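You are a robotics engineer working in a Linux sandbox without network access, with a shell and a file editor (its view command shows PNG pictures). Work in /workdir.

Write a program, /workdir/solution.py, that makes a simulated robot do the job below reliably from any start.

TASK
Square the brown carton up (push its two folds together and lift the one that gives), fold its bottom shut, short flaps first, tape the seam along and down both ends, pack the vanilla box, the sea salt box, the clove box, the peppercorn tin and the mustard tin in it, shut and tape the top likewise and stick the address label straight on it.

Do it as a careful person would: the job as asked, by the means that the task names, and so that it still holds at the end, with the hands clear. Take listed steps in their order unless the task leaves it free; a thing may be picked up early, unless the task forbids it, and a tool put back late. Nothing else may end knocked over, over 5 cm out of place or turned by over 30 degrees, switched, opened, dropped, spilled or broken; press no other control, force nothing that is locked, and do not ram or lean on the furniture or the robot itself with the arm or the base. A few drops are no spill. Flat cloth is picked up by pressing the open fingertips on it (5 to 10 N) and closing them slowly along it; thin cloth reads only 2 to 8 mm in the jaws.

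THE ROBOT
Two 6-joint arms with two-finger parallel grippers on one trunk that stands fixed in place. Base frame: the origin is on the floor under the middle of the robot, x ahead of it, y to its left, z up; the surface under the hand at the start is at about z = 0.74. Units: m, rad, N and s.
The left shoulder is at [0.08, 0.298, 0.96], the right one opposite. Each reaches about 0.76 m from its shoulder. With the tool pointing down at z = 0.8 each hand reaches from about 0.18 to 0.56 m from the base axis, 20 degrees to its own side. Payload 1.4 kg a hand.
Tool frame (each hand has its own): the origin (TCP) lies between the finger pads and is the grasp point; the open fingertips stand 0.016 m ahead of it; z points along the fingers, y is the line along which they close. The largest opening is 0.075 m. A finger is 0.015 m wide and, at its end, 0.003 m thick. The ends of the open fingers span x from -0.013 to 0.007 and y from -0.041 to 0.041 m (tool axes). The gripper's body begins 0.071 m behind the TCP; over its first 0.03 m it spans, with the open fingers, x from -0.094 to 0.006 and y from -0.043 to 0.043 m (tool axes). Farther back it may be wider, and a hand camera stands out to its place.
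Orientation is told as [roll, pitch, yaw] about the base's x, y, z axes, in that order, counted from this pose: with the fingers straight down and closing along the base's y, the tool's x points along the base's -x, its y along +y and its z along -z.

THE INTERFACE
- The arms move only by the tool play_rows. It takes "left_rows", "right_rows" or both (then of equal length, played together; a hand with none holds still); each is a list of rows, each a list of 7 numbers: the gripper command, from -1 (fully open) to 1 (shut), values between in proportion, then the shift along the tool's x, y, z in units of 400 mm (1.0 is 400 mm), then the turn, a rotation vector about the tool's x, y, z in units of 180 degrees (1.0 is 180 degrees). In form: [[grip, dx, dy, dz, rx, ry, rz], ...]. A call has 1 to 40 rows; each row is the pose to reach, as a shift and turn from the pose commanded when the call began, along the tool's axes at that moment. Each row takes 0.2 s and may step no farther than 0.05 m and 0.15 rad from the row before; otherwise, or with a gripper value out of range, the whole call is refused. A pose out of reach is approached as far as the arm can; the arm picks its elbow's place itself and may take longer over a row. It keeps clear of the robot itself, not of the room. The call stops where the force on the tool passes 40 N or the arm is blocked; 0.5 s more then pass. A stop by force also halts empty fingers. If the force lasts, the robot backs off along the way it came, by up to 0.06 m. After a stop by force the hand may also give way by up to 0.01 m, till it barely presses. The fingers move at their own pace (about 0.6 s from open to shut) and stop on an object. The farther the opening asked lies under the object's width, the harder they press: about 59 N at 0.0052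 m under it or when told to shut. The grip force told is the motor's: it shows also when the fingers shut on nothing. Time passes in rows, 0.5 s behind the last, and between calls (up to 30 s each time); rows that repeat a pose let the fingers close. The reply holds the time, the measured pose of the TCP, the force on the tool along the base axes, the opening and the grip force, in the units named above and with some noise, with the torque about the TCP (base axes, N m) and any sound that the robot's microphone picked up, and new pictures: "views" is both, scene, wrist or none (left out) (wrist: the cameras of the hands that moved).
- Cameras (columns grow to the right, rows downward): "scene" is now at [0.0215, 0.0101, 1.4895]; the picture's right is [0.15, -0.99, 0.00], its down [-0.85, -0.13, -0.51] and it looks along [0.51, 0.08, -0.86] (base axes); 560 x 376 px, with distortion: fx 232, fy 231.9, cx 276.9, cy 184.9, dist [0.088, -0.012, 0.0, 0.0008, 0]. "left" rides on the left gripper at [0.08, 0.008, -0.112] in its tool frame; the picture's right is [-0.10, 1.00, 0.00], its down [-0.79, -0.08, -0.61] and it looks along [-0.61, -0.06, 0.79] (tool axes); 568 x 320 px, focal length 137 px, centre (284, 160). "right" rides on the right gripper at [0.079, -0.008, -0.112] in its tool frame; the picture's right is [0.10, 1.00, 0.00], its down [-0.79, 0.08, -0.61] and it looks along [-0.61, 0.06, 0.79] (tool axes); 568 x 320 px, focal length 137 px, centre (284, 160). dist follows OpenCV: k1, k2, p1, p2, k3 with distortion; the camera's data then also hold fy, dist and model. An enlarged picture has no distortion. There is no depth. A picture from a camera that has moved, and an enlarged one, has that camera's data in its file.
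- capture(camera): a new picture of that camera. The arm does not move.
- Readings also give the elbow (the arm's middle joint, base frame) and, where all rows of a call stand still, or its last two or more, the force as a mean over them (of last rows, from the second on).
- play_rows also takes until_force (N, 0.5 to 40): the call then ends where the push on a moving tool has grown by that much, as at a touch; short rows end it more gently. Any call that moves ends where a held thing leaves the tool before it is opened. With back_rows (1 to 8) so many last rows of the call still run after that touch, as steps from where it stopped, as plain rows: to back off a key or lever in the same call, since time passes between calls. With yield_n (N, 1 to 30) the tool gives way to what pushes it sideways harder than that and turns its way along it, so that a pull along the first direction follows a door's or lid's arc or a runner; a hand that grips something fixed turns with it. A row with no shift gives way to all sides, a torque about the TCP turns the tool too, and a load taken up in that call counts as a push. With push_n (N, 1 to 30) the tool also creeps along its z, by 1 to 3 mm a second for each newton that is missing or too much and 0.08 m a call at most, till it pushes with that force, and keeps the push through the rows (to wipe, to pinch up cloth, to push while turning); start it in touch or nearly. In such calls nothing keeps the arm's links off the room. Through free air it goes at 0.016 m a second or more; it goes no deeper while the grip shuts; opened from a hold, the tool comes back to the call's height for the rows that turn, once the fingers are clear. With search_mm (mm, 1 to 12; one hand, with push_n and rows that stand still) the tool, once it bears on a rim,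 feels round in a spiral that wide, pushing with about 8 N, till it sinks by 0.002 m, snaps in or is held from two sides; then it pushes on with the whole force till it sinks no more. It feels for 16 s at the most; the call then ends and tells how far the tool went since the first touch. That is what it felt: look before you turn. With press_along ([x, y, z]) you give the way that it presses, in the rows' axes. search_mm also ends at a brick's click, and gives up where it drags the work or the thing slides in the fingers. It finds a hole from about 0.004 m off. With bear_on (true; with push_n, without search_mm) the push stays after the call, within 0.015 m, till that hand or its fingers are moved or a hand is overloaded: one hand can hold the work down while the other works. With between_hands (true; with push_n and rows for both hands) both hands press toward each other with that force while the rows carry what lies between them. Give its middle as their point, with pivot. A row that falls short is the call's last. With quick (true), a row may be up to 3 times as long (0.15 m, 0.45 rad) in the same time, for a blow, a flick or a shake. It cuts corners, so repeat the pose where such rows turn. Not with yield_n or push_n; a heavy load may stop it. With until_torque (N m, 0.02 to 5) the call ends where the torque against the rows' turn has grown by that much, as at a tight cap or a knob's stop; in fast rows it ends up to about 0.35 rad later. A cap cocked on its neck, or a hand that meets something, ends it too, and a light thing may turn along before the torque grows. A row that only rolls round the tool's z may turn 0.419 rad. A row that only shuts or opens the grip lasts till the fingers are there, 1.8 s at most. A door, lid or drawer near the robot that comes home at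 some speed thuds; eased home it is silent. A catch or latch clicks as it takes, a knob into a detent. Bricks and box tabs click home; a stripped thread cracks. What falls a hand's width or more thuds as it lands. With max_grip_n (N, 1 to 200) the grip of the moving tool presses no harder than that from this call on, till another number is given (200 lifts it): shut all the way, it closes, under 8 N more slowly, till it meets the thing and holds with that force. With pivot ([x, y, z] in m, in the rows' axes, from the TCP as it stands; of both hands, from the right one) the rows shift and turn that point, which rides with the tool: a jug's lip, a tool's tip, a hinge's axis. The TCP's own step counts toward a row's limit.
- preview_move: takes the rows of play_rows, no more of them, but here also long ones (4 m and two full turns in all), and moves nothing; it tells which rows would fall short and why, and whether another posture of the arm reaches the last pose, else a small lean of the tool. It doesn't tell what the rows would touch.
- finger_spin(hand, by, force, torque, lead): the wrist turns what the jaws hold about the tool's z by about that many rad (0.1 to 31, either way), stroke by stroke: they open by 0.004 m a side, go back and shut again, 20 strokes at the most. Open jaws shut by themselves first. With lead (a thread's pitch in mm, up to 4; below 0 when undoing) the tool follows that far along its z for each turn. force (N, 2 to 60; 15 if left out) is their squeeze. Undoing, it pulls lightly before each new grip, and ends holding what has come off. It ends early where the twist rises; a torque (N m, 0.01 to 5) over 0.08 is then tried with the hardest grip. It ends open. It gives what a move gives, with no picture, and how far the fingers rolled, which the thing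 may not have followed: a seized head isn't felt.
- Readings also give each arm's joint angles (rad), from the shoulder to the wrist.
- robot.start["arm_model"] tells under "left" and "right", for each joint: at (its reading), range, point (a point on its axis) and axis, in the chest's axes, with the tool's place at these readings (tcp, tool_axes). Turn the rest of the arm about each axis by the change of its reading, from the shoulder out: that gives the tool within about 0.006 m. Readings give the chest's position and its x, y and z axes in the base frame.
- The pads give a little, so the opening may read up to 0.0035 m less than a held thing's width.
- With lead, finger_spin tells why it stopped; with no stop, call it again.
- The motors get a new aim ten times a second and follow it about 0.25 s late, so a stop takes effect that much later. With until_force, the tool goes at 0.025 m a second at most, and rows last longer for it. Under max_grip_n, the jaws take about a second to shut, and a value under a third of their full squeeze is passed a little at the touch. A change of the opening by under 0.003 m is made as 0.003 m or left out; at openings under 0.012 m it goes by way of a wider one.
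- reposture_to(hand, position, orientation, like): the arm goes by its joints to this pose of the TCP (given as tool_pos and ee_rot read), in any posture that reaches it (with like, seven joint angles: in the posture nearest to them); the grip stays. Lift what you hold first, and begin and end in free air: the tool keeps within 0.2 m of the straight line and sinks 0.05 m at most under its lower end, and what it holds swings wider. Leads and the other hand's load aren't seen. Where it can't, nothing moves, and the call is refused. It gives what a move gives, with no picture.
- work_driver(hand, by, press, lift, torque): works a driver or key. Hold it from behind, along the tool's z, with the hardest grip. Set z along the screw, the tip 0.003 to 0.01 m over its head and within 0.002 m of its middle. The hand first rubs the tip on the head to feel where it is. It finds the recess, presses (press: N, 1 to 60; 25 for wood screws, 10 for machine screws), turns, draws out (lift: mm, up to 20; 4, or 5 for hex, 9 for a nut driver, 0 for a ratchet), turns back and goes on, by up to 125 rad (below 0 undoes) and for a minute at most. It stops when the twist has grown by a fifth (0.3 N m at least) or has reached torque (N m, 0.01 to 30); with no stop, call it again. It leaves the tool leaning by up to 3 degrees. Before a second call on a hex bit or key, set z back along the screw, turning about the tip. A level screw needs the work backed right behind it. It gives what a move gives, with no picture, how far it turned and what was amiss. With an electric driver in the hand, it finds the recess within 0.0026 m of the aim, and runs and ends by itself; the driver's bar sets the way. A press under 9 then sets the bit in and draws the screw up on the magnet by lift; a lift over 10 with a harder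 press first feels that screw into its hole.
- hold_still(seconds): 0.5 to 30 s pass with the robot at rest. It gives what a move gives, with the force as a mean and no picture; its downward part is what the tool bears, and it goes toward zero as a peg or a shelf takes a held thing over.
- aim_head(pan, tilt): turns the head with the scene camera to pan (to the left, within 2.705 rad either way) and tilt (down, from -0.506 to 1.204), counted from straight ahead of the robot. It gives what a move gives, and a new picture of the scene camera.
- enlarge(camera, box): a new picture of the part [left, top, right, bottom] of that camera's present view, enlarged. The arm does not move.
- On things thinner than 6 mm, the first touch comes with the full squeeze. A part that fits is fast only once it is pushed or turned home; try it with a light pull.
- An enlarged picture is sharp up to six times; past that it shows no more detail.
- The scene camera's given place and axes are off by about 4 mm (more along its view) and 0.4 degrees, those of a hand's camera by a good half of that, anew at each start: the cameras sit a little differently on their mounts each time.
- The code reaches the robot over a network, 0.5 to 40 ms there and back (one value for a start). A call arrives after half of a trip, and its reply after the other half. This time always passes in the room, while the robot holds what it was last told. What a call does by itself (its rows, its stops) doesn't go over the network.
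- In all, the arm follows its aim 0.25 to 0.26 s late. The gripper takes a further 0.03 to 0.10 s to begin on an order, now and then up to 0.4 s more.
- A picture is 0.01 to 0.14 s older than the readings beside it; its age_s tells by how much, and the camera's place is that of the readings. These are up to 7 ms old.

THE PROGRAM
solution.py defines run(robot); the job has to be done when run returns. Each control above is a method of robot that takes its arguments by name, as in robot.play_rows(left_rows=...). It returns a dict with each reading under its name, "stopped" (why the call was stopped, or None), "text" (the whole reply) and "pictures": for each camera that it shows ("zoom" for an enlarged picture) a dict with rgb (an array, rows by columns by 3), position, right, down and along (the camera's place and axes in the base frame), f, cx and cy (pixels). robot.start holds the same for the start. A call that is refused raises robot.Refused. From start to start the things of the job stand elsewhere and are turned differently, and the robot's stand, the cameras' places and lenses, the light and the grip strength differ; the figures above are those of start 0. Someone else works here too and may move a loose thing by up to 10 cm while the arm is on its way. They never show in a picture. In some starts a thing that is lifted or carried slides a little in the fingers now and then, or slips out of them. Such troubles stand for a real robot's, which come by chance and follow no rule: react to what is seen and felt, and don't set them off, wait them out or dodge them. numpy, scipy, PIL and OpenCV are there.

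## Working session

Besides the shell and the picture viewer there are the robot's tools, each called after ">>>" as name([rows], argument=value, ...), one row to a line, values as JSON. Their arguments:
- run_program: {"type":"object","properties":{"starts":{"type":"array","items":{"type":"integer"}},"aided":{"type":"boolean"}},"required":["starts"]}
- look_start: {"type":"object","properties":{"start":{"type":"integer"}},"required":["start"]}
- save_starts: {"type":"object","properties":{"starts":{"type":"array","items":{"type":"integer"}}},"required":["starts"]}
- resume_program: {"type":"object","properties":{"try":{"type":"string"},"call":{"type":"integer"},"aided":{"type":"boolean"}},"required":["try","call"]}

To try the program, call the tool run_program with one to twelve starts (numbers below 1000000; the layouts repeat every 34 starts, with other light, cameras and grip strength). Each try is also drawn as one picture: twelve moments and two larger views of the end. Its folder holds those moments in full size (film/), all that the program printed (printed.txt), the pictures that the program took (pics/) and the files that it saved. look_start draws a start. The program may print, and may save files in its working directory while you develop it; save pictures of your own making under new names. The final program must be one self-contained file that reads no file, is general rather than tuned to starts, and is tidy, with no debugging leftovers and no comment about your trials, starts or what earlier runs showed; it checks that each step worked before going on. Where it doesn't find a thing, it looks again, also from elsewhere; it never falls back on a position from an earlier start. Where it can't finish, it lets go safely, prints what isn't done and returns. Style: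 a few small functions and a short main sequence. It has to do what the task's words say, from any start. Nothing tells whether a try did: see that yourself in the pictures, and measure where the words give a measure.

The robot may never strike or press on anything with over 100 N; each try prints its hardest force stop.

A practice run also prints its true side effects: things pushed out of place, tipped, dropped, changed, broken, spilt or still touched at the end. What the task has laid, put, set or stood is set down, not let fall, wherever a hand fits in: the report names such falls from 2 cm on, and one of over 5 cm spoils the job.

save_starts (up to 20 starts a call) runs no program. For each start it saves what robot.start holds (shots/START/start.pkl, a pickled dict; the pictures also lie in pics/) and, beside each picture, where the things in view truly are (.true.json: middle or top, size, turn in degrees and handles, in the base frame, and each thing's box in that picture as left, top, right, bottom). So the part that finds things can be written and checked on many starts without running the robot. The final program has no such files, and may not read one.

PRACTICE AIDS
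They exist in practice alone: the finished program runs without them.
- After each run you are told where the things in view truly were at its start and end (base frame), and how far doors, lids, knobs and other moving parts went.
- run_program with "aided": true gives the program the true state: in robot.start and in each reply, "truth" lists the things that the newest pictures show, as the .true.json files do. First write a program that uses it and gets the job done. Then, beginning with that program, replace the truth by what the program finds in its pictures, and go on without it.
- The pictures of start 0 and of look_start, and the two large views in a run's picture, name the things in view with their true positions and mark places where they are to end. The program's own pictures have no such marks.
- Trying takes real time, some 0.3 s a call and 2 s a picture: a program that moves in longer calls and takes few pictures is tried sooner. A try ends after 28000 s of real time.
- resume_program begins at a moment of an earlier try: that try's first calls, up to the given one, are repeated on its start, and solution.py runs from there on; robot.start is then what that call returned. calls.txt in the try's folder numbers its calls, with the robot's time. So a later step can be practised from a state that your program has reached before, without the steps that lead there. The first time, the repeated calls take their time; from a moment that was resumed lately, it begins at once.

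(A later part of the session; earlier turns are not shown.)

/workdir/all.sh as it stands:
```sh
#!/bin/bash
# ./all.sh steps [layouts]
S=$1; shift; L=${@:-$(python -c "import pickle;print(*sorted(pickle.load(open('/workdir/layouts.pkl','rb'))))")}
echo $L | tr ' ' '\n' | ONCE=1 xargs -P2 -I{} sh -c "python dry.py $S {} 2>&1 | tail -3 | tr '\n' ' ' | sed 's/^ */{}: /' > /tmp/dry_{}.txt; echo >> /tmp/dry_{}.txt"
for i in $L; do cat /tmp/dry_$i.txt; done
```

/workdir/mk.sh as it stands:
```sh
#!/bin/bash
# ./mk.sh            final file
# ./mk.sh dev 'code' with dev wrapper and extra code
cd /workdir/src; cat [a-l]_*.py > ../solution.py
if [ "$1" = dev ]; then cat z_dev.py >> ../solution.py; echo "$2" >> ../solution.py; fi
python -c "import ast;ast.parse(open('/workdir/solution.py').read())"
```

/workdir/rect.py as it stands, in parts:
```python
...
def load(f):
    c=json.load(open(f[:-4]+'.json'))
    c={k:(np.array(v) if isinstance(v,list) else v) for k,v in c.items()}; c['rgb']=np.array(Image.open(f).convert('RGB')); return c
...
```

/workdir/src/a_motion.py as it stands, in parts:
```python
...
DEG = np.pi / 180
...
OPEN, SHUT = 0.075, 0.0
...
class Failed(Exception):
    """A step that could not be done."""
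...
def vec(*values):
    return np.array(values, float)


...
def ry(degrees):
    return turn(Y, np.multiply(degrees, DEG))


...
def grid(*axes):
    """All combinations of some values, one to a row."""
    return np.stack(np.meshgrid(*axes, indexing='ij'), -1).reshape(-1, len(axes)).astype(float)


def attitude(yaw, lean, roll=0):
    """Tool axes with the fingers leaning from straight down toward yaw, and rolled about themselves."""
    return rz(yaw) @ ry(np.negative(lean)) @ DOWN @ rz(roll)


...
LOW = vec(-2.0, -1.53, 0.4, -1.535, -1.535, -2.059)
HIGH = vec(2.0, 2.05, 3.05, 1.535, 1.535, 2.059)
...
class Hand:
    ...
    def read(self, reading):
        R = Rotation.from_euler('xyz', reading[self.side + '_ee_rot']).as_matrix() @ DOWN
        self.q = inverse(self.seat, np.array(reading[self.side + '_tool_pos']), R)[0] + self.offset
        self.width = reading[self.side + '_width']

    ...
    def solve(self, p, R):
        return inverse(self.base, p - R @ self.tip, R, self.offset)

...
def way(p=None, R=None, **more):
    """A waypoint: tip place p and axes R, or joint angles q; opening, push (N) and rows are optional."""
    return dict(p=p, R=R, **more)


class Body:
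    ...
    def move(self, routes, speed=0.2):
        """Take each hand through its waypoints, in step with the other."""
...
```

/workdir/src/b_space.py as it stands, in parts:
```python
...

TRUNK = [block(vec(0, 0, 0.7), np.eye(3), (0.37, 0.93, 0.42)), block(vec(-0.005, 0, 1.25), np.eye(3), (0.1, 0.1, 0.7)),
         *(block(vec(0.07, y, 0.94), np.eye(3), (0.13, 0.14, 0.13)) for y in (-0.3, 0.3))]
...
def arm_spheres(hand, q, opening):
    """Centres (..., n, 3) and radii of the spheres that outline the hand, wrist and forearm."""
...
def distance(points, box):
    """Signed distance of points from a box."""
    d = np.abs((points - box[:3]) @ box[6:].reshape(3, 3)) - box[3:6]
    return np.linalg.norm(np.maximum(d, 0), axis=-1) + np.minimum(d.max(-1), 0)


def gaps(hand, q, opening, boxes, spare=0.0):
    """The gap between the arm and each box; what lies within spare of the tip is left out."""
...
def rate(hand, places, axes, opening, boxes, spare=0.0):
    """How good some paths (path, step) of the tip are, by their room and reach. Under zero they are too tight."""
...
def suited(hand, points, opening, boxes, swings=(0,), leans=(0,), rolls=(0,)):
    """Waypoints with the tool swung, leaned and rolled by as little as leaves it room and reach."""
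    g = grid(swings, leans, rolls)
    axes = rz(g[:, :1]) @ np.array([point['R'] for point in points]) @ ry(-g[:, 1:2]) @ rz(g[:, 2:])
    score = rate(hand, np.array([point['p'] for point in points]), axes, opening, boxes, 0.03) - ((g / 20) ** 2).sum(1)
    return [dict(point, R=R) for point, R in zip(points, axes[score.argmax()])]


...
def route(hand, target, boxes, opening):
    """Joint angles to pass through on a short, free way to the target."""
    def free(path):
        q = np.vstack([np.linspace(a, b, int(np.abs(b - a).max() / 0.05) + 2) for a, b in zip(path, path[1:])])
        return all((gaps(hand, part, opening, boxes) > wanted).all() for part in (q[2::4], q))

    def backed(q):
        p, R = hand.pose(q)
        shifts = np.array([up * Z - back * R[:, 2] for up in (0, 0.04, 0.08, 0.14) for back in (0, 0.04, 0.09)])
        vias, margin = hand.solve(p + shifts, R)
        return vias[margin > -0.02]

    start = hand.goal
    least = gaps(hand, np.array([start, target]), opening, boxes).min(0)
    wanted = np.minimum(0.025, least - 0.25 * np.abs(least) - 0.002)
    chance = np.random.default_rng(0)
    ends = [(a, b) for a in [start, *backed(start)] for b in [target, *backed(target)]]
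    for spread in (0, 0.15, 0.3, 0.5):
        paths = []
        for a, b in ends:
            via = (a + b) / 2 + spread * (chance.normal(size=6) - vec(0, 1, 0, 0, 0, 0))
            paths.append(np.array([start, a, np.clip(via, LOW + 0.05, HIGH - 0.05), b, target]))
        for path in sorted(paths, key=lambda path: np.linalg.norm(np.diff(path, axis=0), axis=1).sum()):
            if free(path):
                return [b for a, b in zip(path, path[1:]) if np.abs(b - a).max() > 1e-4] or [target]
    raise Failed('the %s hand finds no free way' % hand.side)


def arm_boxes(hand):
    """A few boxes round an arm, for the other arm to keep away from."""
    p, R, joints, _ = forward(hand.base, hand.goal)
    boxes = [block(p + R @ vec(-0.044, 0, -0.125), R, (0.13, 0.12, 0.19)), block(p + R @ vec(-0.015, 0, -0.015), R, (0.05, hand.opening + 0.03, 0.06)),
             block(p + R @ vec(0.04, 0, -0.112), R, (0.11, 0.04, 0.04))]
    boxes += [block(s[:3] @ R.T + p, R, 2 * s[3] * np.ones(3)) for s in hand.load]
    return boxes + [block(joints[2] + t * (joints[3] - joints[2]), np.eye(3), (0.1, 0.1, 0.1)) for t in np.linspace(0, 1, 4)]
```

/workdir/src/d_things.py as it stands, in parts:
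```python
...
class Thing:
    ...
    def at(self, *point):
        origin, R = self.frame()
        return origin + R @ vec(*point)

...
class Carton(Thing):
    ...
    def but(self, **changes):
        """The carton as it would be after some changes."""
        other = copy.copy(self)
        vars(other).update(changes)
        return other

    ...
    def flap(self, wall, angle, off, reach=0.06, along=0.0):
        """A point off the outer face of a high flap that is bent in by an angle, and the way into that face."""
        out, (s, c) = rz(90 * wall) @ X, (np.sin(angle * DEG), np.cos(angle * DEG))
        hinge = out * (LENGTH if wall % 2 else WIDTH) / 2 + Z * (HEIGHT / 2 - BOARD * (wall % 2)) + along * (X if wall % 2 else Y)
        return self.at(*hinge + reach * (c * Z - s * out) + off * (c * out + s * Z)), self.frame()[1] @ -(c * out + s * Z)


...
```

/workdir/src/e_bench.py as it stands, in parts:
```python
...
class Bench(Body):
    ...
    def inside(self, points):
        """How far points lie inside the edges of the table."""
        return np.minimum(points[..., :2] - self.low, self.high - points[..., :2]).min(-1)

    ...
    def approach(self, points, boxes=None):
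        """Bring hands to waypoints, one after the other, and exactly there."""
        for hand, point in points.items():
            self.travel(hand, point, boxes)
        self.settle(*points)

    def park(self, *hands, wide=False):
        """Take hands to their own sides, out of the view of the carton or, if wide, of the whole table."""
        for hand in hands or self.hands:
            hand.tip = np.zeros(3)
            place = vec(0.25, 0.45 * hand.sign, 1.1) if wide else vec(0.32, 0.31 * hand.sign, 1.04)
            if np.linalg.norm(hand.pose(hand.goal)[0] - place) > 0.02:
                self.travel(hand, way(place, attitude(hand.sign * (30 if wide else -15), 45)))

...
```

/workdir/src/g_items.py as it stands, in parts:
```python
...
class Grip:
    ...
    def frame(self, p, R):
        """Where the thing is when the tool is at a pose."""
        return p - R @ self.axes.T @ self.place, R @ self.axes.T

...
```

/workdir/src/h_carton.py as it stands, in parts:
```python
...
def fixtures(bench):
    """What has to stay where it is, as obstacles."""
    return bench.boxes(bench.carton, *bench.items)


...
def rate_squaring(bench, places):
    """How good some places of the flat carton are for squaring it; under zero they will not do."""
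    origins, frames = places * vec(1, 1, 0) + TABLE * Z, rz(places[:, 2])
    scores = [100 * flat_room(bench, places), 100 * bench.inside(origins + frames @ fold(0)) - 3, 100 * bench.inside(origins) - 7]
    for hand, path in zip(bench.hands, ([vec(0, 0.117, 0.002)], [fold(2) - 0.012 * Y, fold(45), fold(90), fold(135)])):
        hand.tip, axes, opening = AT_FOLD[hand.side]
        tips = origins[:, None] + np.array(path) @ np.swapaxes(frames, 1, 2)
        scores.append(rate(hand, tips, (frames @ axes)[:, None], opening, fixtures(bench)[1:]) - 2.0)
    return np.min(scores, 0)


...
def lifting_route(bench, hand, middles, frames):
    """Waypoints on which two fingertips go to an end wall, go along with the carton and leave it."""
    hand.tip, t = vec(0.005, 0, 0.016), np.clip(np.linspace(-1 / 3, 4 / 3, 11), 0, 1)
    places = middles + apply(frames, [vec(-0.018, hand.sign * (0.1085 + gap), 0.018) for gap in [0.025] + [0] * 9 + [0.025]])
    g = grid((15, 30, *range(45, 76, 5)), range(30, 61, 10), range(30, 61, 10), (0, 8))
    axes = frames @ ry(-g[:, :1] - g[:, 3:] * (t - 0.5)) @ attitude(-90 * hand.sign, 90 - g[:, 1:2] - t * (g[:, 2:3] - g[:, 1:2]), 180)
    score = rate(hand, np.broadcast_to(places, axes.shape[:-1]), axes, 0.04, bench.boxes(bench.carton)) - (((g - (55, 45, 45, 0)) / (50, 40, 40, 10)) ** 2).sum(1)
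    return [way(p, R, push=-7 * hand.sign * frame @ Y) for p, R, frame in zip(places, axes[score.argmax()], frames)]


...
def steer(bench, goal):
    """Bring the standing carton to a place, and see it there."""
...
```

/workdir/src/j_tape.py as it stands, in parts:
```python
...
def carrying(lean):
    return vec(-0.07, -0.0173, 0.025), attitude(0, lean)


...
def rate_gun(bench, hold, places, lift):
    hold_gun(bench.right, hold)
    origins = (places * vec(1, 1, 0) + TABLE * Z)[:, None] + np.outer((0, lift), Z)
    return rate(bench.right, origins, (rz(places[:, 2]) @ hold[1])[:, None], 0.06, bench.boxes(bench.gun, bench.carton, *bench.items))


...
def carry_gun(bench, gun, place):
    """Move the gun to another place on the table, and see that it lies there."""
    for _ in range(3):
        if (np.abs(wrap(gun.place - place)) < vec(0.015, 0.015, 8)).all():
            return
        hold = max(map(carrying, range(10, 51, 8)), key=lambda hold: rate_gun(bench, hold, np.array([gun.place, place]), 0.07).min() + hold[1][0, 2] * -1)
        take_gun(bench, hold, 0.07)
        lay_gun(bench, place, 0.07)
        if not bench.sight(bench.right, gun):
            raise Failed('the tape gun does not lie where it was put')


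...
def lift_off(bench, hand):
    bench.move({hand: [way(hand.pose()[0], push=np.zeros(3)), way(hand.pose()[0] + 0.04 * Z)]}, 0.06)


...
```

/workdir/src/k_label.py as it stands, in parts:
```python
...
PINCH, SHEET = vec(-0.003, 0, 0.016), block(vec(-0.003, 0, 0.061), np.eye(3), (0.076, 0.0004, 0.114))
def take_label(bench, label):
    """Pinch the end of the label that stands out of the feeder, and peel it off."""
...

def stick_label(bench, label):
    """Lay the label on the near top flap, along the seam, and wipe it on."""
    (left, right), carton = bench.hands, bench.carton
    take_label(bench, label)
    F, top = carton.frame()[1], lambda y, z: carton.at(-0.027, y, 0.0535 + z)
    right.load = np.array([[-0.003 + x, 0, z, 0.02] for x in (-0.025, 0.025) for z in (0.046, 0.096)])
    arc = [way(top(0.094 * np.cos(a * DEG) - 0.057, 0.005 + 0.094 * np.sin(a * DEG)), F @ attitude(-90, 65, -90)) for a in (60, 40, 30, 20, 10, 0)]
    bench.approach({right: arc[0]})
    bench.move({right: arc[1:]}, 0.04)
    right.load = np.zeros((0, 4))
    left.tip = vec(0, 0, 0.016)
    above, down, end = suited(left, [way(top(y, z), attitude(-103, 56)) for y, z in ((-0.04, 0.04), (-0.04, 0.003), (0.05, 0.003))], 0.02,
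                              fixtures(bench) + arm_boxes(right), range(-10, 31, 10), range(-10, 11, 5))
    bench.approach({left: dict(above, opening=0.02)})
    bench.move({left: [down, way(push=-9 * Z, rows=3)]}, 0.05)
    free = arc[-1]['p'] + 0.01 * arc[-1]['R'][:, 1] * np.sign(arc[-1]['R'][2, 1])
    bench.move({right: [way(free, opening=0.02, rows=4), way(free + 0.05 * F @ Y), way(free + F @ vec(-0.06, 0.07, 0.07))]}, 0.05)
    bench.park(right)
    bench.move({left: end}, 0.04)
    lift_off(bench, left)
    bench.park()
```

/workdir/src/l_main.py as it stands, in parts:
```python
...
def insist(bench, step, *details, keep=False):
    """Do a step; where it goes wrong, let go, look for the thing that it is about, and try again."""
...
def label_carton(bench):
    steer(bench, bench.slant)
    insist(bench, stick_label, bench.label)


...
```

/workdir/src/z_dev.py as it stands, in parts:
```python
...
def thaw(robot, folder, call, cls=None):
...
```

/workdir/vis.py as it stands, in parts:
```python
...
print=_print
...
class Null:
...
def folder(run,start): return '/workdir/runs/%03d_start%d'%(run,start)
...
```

>>> run_program(starts=[34], aided=true)

```text
start 34: the program ran to its end; ended at 17 s after 352 calls; force stops 0; side effects: none; picture: runs/054_start34/film.png
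truly, at the start (base frame, m): vanilla box middle [0.606, 0.135, 0.753], turned 110.0 degrees; brown carton inside top [0.385, 0.07, 0.818], turned -90.0 degrees; sea salt box middle [0.464, 0.319, 0.76], turned 14.0 degrees; clove box middle [0.59, 0.274, 0.758], turned 67.0 degrees; peppercorn tin middle [0.384, 0.235, 0.76], turned 47.0 degrees; mustard tin middle [0.263, 0.365, 0.76], turned 91.0 degrees; address label middle [0.55, -0.275, 0.815], turned -90.0 degrees; brown carton back bottom flap middle [0.341, -0.08, 0.751], turned to 0.0 degrees (shut 90.0, open 0.0); brown carton front bottom flap middle [0.341, 0.07, 0.742], turned to 0.0 degrees (shut 90.0, open 0.0); brown carton left bottom flap middle [0.345, 0.1, 0.748], turned to 0.0 degrees (shut 90.0, open 0.0); brown carton back wall middle [0.43, -0.08, 0.751], turned to 178.0 degrees (shut 90.0, open 0.0); brown carton left wall middle [0.43, 0.1, 0.748], turned to 2.0 degrees (shut 90.0, open 0.0); brown carton back top flap middle [0.519, -0.08, 0.751], turned to 0.0 degrees (shut 90.0, open 0.0); brown carton left top flap middle [0.515, 0.1, 0.748], turned to 0.0 degrees (shut 90.0, open 0.0); label feeder middle [0.576, -0.275, 0.777], turned -90.0 degrees
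truly, at the end (base frame, m): vanilla box middle [0.606, 0.135, 0.753], turned 110.0 degrees; brown carton inside top [0.385, 0.07, 0.818], turned -90.0 degrees; sea salt box middle [0.464, 0.319, 0.76], turned 14.0 degrees; clove box middle [0.59, 0.274, 0.758], turned 67.0 degrees; peppercorn tin middle [0.384, 0.235, 0.76], turned 47.0 degrees; mustard tin middle [0.263, 0.365, 0.76], turned 91.0 degrees; address label middle [0.55, -0.275, 0.815], turned -90.0 degrees; red tape gun middle [0.444, -0.398, 0.769], turned 5.0 degrees; brown carton back bottom flap middle [0.341, -0.08, 0.751], turned to 0.0 degrees (shut 90.0, open 0.0); brown carton back wall middle [0.43, -0.08, 0.751], turned to 178.0 degrees (shut 90.0, open 0.0); label feeder middle [0.576, -0.275, 0.777], turned -90.0 degrees; brown carton back top flap middle [0.519, -0.08, 0.751], turned to 0.0 degrees (shut 90.0, open 0.0); brown carton front bottom flap middle [0.341, 0.07, 0.742], turned to 0.0 degrees (shut 90.0, open 0.0); brown carton left bottom flap middle [0.345, 0.1, 0.748], turned to 0.0 degrees (shut 90.0, open 0.0)
truly, parts that move: brown carton back bottom flap turns from 90 (shut) to 0 (open) degrees: 0 at the start, 0 to 0 on the way, 0 at the end; brown carton front bottom flap turns from 90 (shut) to 0 (open) degrees: 0 at the start, 0 to 0 on the way, 0 at the end; brown carton left bottom flap turns from 90 (shut) to 0 (open) degrees: 0 at the start, 0 to 0 on the way, 0 at the end; brown carton back wall turns from 90 (shut) to 0 (open) degrees: 178 at the start, 178 to 178 on the way, 178 at the end; brown carton left wall turns from 90 (shut) to 0 (open) degrees: 2 at the start, 2 to 2 on the way, 2 at the end; brown carton back top flap turns from 90 (shut) to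 0 (open) degrees: 0 at the start, 0 to 0 on the way, 0 at the end; brown carton left top flap turns from 90 (shut) to 0 (open) degrees: 0 at the start, 0 to 0 on the way, 0 at the end
350
```

```bash
cd /workdir; cat > t.py <<'EOF'
from vis import *
import collections,re
D=pickle.load(open('runs/054_start34/guard.pkl','rb')); print(collections.Counter(re.sub(r'[-\d.]+','#',r)[:110] for _,r in D).most_common(5))
b=thaw(Null(),folder(52,50),101); h=b.right; h.base=h.seat
q=np.array([d[0] for d in D]); bad=np.array(['body' in d[1] or 'itself' in d[1] for d in D]); ok=np.array(['short' not in d[1].lower() or 'no row' in d[1].lower() for d in D])
g=gaps(h,q,OPEN,TRUNK); k=g.argmin(1); m=g.min(1)
for j in (0,1,2):
    e=np.arange(-30,31,10); print(j,'bad',np.histogram(1e3*m[bad&(k==j)],e)[0],'fine',np.histogram(1e3*m[~bad&(k==j)],e)[0])
c,r=arm_spheres(h,q,OPEN)
for i in np.flatnonzero(bad&(m>0))[:14]:
    d=distance(c[i],TRUNK[k[i]])-r; print(k[i],(1e3*g[i,:3]).round(),c[i,d.argmin()],r[d.argmin()],'cam',c[i,-9],q[i].round(1))
EOF
python t.py
```

```text
[('every row is in reach', 328), ("right hand would fall short: row # (row #: the arm would meet the robot's body; short by # m and # rad; no cle", 15), ('right hand would fall short: row #, #, # (row #: joint # at its end (# is at the shoulder); short by # m and #', 2), ('right hand would fall short: row #, # (row #: the arm would meet the other arm; short by # m and # rad; no cle', 2), ("right hand would fall short: row # (row #: the arm can't take that pose from this posture; short by # m and # ", 1)]
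0 bad [10  4  0  0  0  0] fine [17 32 38 47 38 32]
1 bad [0 0 0 0 0 0] fine [ 3  5 11  7 19 16]
2 bad [0 2 0 0 0 0] fine [ 2  7 13 16 11 18]
```

```bash
cd /workdir; python - <<'EOF'
p='src/b_space.py'; s=open(p).read()
s=s.replace("(0.37, 0.93, 0.42)","(0.355, 0.915, 0.405)")
a=s.index("    def free(path):"); b=s.index("    def backed(q):")
s=s[:a]+'''    def squeeze(path):
        q = np.vstack([np.linspace(a, b, int(np.abs(b - a).max() / 0.05) + 2) for a, b in zip(path, path[1:])])
        rough = (wanted - gaps(hand, q[2::4], opening, boxes)).max(initial=-1)
        return rough if rough > best[0] else (wanted - gaps(hand, q, opening, boxes)).max()

'''+s[b:]
a=s.index("    chance = np.random.default_rng(0)\n    ends"); b=s.index("def arm_boxes")
s=s[:a]+'''    chance, best = np.random.default_rng(0), (0.008, None)
    ends = [(a, b) for a in [start, *backed(start)] for b in [target, *backed(target)]]
    for spread in (0, 0.15, 0.3, 0.5):
        vias = np.mean(ends, 1) + spread * (chance.normal(size=(len(ends), 6)) - vec(0, 1, 0, 0, 0, 0))
        paths = [np.array([start, a, np.clip(via, LOW + 0.05, HIGH - 0.05), b, target]) for (a, b), via in zip(ends, vias)]
        for path in sorted(paths, key=lambda path: np.linalg.norm(np.diff(path, axis=0), axis=1).sum()):
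            if best[0] > 0:
                best = min(best, (squeeze(path), path), key=lambda tried: tried[0])
    if best[1] is None:
        raise Failed('the %s hand finds no free way' % hand.side)
    return [b for a, b in zip(best[1], best[1][1:]) if np.abs(b - a).max() > 1e-4] or [target]


'''+s[b:]
open(p,'w').write(s)

p='src/h_carton.py'; s=open(p).read()
s=s.replace("""fixtures(bench)[1:]) - 2.0)
    return np.min(scores, 0)""","""fixtures(bench)[1:]) - 2.0)
    lifting = bench.right.solve(origins + frames @ vec(-0.018, -0.12, 0.096), frames @ ry(-68) @ attitude(90, 50, 180))[1]
    return np.min(scores + [10 * lifting], 0)""")
s=s.replace("g = grid((15, 30, *range(45, 76, 5)), range(30, 61, 10), range(30, 61, 10), (0, 8))","g = grid((30, *range(45, 81, 5)), range(30, 61, 10), range(30, 61, 10), (0, 8))")
open(p,'w').write(s)

p='src/k_label.py'; s=open(p).read()
a=s.index("def stick_label(")
s=s[:a]+'''def on_flap(carton, y, z):
    """A point over the middle line of the label's place on the near top flap."""
    return carton.at(-0.027, y, 0.0535 + z)


def labelling(bench, carton):
    """The best way for the right hand to roll the label down from its far end on: a score and waypoints."""
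    bench.right.tip, angles, leans = PINCH, vec(60, 40, 30, 20, 10, 0) * DEG, vec(65, 60, 55, 50)
    places = np.array([on_flap(carton, 0.094 * np.cos(a) - 0.057, 0.005 + 0.094 * np.sin(a)) for a in angles])
    axes = np.repeat(carton.frame()[1] @ attitude(-90, leans, -90)[:, None], len(places), 1)
    score = rate(bench.right, np.broadcast_to(places, axes.shape[:-1]), axes, 0.02, bench.leaflet_and_feeder()) - (65 - leans) / 20
    return score.max(), [way(p, R) for p, R in zip(places, axes[score.argmax()])]


def choose_labelling_place(bench):
    """Choose where the carton stands to be labelled, if possible where it is."""
    places = bench.carton.place + grid(vec(-0.04, -0.02, 0), vec(-0.06, -0.04, -0.02, 0), vec(0, 7, 14, 21))
    room = np.min([distance(places * vec(1, 1, 0) + 0.8 * Z, box) for box in fixtures(bench)[1:]], 0)
    score = np.array([min(labelling(bench, bench.carton.but(place=place))[0], 2.4) for place in places])
    score += 100 * np.minimum(room - 0.16, 0) + 100 * np.minimum(bench.inside(places) - 0.11, 0) - np.abs(places - bench.carton.place) @ vec(8, 8, 0.02)
    return places[score.argmax()]


def stick_label(bench, label):
    """Lay the label on the near top flap, along the seam, and wipe it on."""
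    (left, right), carton = bench.hands, bench.carton
    take_label(bench, label)
    F, arc = carton.frame()[1], labelling(bench, carton)[1]
    right.load = np.array([[-0.003 + x, 0, z, 0.02] for x in (-0.025, 0.025) for z in (0.046, 0.096)])
    bench.approach({right: arc[0]})
    bench.move({right: arc[1:]}, 0.04)
    right.load, left.tip = np.zeros((0, 4)), vec(0, 0, 0.016)
    wipe = [way(on_flap(carton, y, z), attitude(-103, 56)) for y, z in ((-0.04, 0.04), (-0.04, 0.003), (0.05, 0.003))]
    above, down, end = suited(left, wipe, 0.02, fixtures(bench), range(-10, 21, 5), range(-10, 11, 5))
    bench.approach({left: dict(above, opening=0.02)})
    bench.move({left: [down, way(push=-9 * Z, rows=3)]}, 0.05)
    free = arc[-1]['p'] + 0.01 * arc[-1]['R'][:, 1] * np.sign(arc[-1]['R'][2, 1])
    bench.move({right: [way(free, opening=0.02, rows=4), way(free + 0.04 * F @ Y), way(free + F @ vec(-0.09, 0.05, 0.04))]}, 0.05)
    bench.park(right)
    bench.move({left: end}, 0.04)
    lift_off(bench, left)
    bench.park()
'''
s=s.replace("bench.leaflet_and_feeder()","fixtures(bench)")
open(p,'w').write(s)
p='src/l_main.py'; s=open(p).read()
s=s.replace("""    steer(bench, bench.slant)
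    insist(bench, stick_label""","""    insist(bench, steer, choose_labelling_place(bench))
    insist(bench, stick_label""")
open(p,'w').write(s)
p='src/j_tape.py'; s=open(p).read()
s=s.replace("""        hold = max(map(carrying, range(10, 51, 8)), key=lambda hold: rate_gun(bench, hold, np.array([gun.place, place]), 0.07).min() + hold[1][0, 2] * -1)
""","""        hold = carrying(max(range(10, 51, 8), key=lambda lean: rate_gun(bench, carrying(lean), np.array([gun.place, place]), 0.07).min() - lean / 60))
""")
open(p,'w').write(s)
EOF
./all.sh 99 5 10 18 19 3 9 | cut -c1-420
```

```text
5: 5 ok t1024 cpu43 site [0.42 0.04] [ 0.485 -0.005 65.   ] [ 0.5  -0.44 50.  ] shift3 slide2 spin6 | lay:l:carto-5 tape_seam:b:arms-4 finish_strip:b:arms-25 take_label:r:addre-6 stick_label:b:arms-3 
10: 10 ok t1034 cpu47 site [0.435 0.095] [ 0.485  0.05  65.   ] [ 0.46 -0.4  50.  ] shift4 slide1 spin6 | lay:l:carto-5 slide:l:table-4 slide:r:addre*-8 slide:r:table-4 slide:r:addre-2 roll_over:r:addre*-5 fold_short_flaps:l:carto*-2 tape_seam:b:arms-4 finish_strip:b:arms-25 take_label:r:addre-6 stick_label:b:arms-19 
18: 18 ok t1078 cpu46 site [0.39  0.075] [ 0.455  0.03  65.   ] [ 0.46 -0.4  50.  ] shift5 slide2 spin7 | pick:l:trunk-1 lay:l:carto-5 roll_over:r:addre-2 fold_short_flaps:l:carto*-2 tape_seam:b:arms-4 finish_strip:r:trunk-3 finish_strip:b:arms-25 take_label:r:addre-6 
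19: 19 ok t998 cpu39 site [0.42 0.03] [ 0.485  0.    65.   ] [ 0.46 -0.46 60.  ] shift2 slide1 spin6 | lay:l:carto-5 roll_over:r:addre*-3 roll_over:r:addre-2 tape_seam:b:arms-4 finish_strip:b:arms-25 take_label:r:addre-6 stick_label:b:arms-9 
3: 3 ok t1064 cpu45 site [0.42 0.  ] [ 0.485  0.    62.   ] [ 0.46 -0.5  40.  ] shift7 slide1 spin6 | lay:l:carto-5 slide:l:table-4 slide:r:table-4 tape_seam:b:arms-3 finish_strip:b:arms-25 take_label:r:addre-6 stick_label:b:arms-25 
9: 9 ok t1022 cpu40 site [0.425 0.   ] [ 0.49  0.   65.  ] [ 0.48 -0.5  40.  ] shift4 slide1 spin6 | lay:l:carto-14 roll_over:r:addre-1 tape_seam:b:arms-4 finish_strip:b:arms-25 take_label:r:addre-6 stick_label:b:arms-7 
```

```bash
cd /workdir
./mk.sh dev ''
```

```text
(no output)
```

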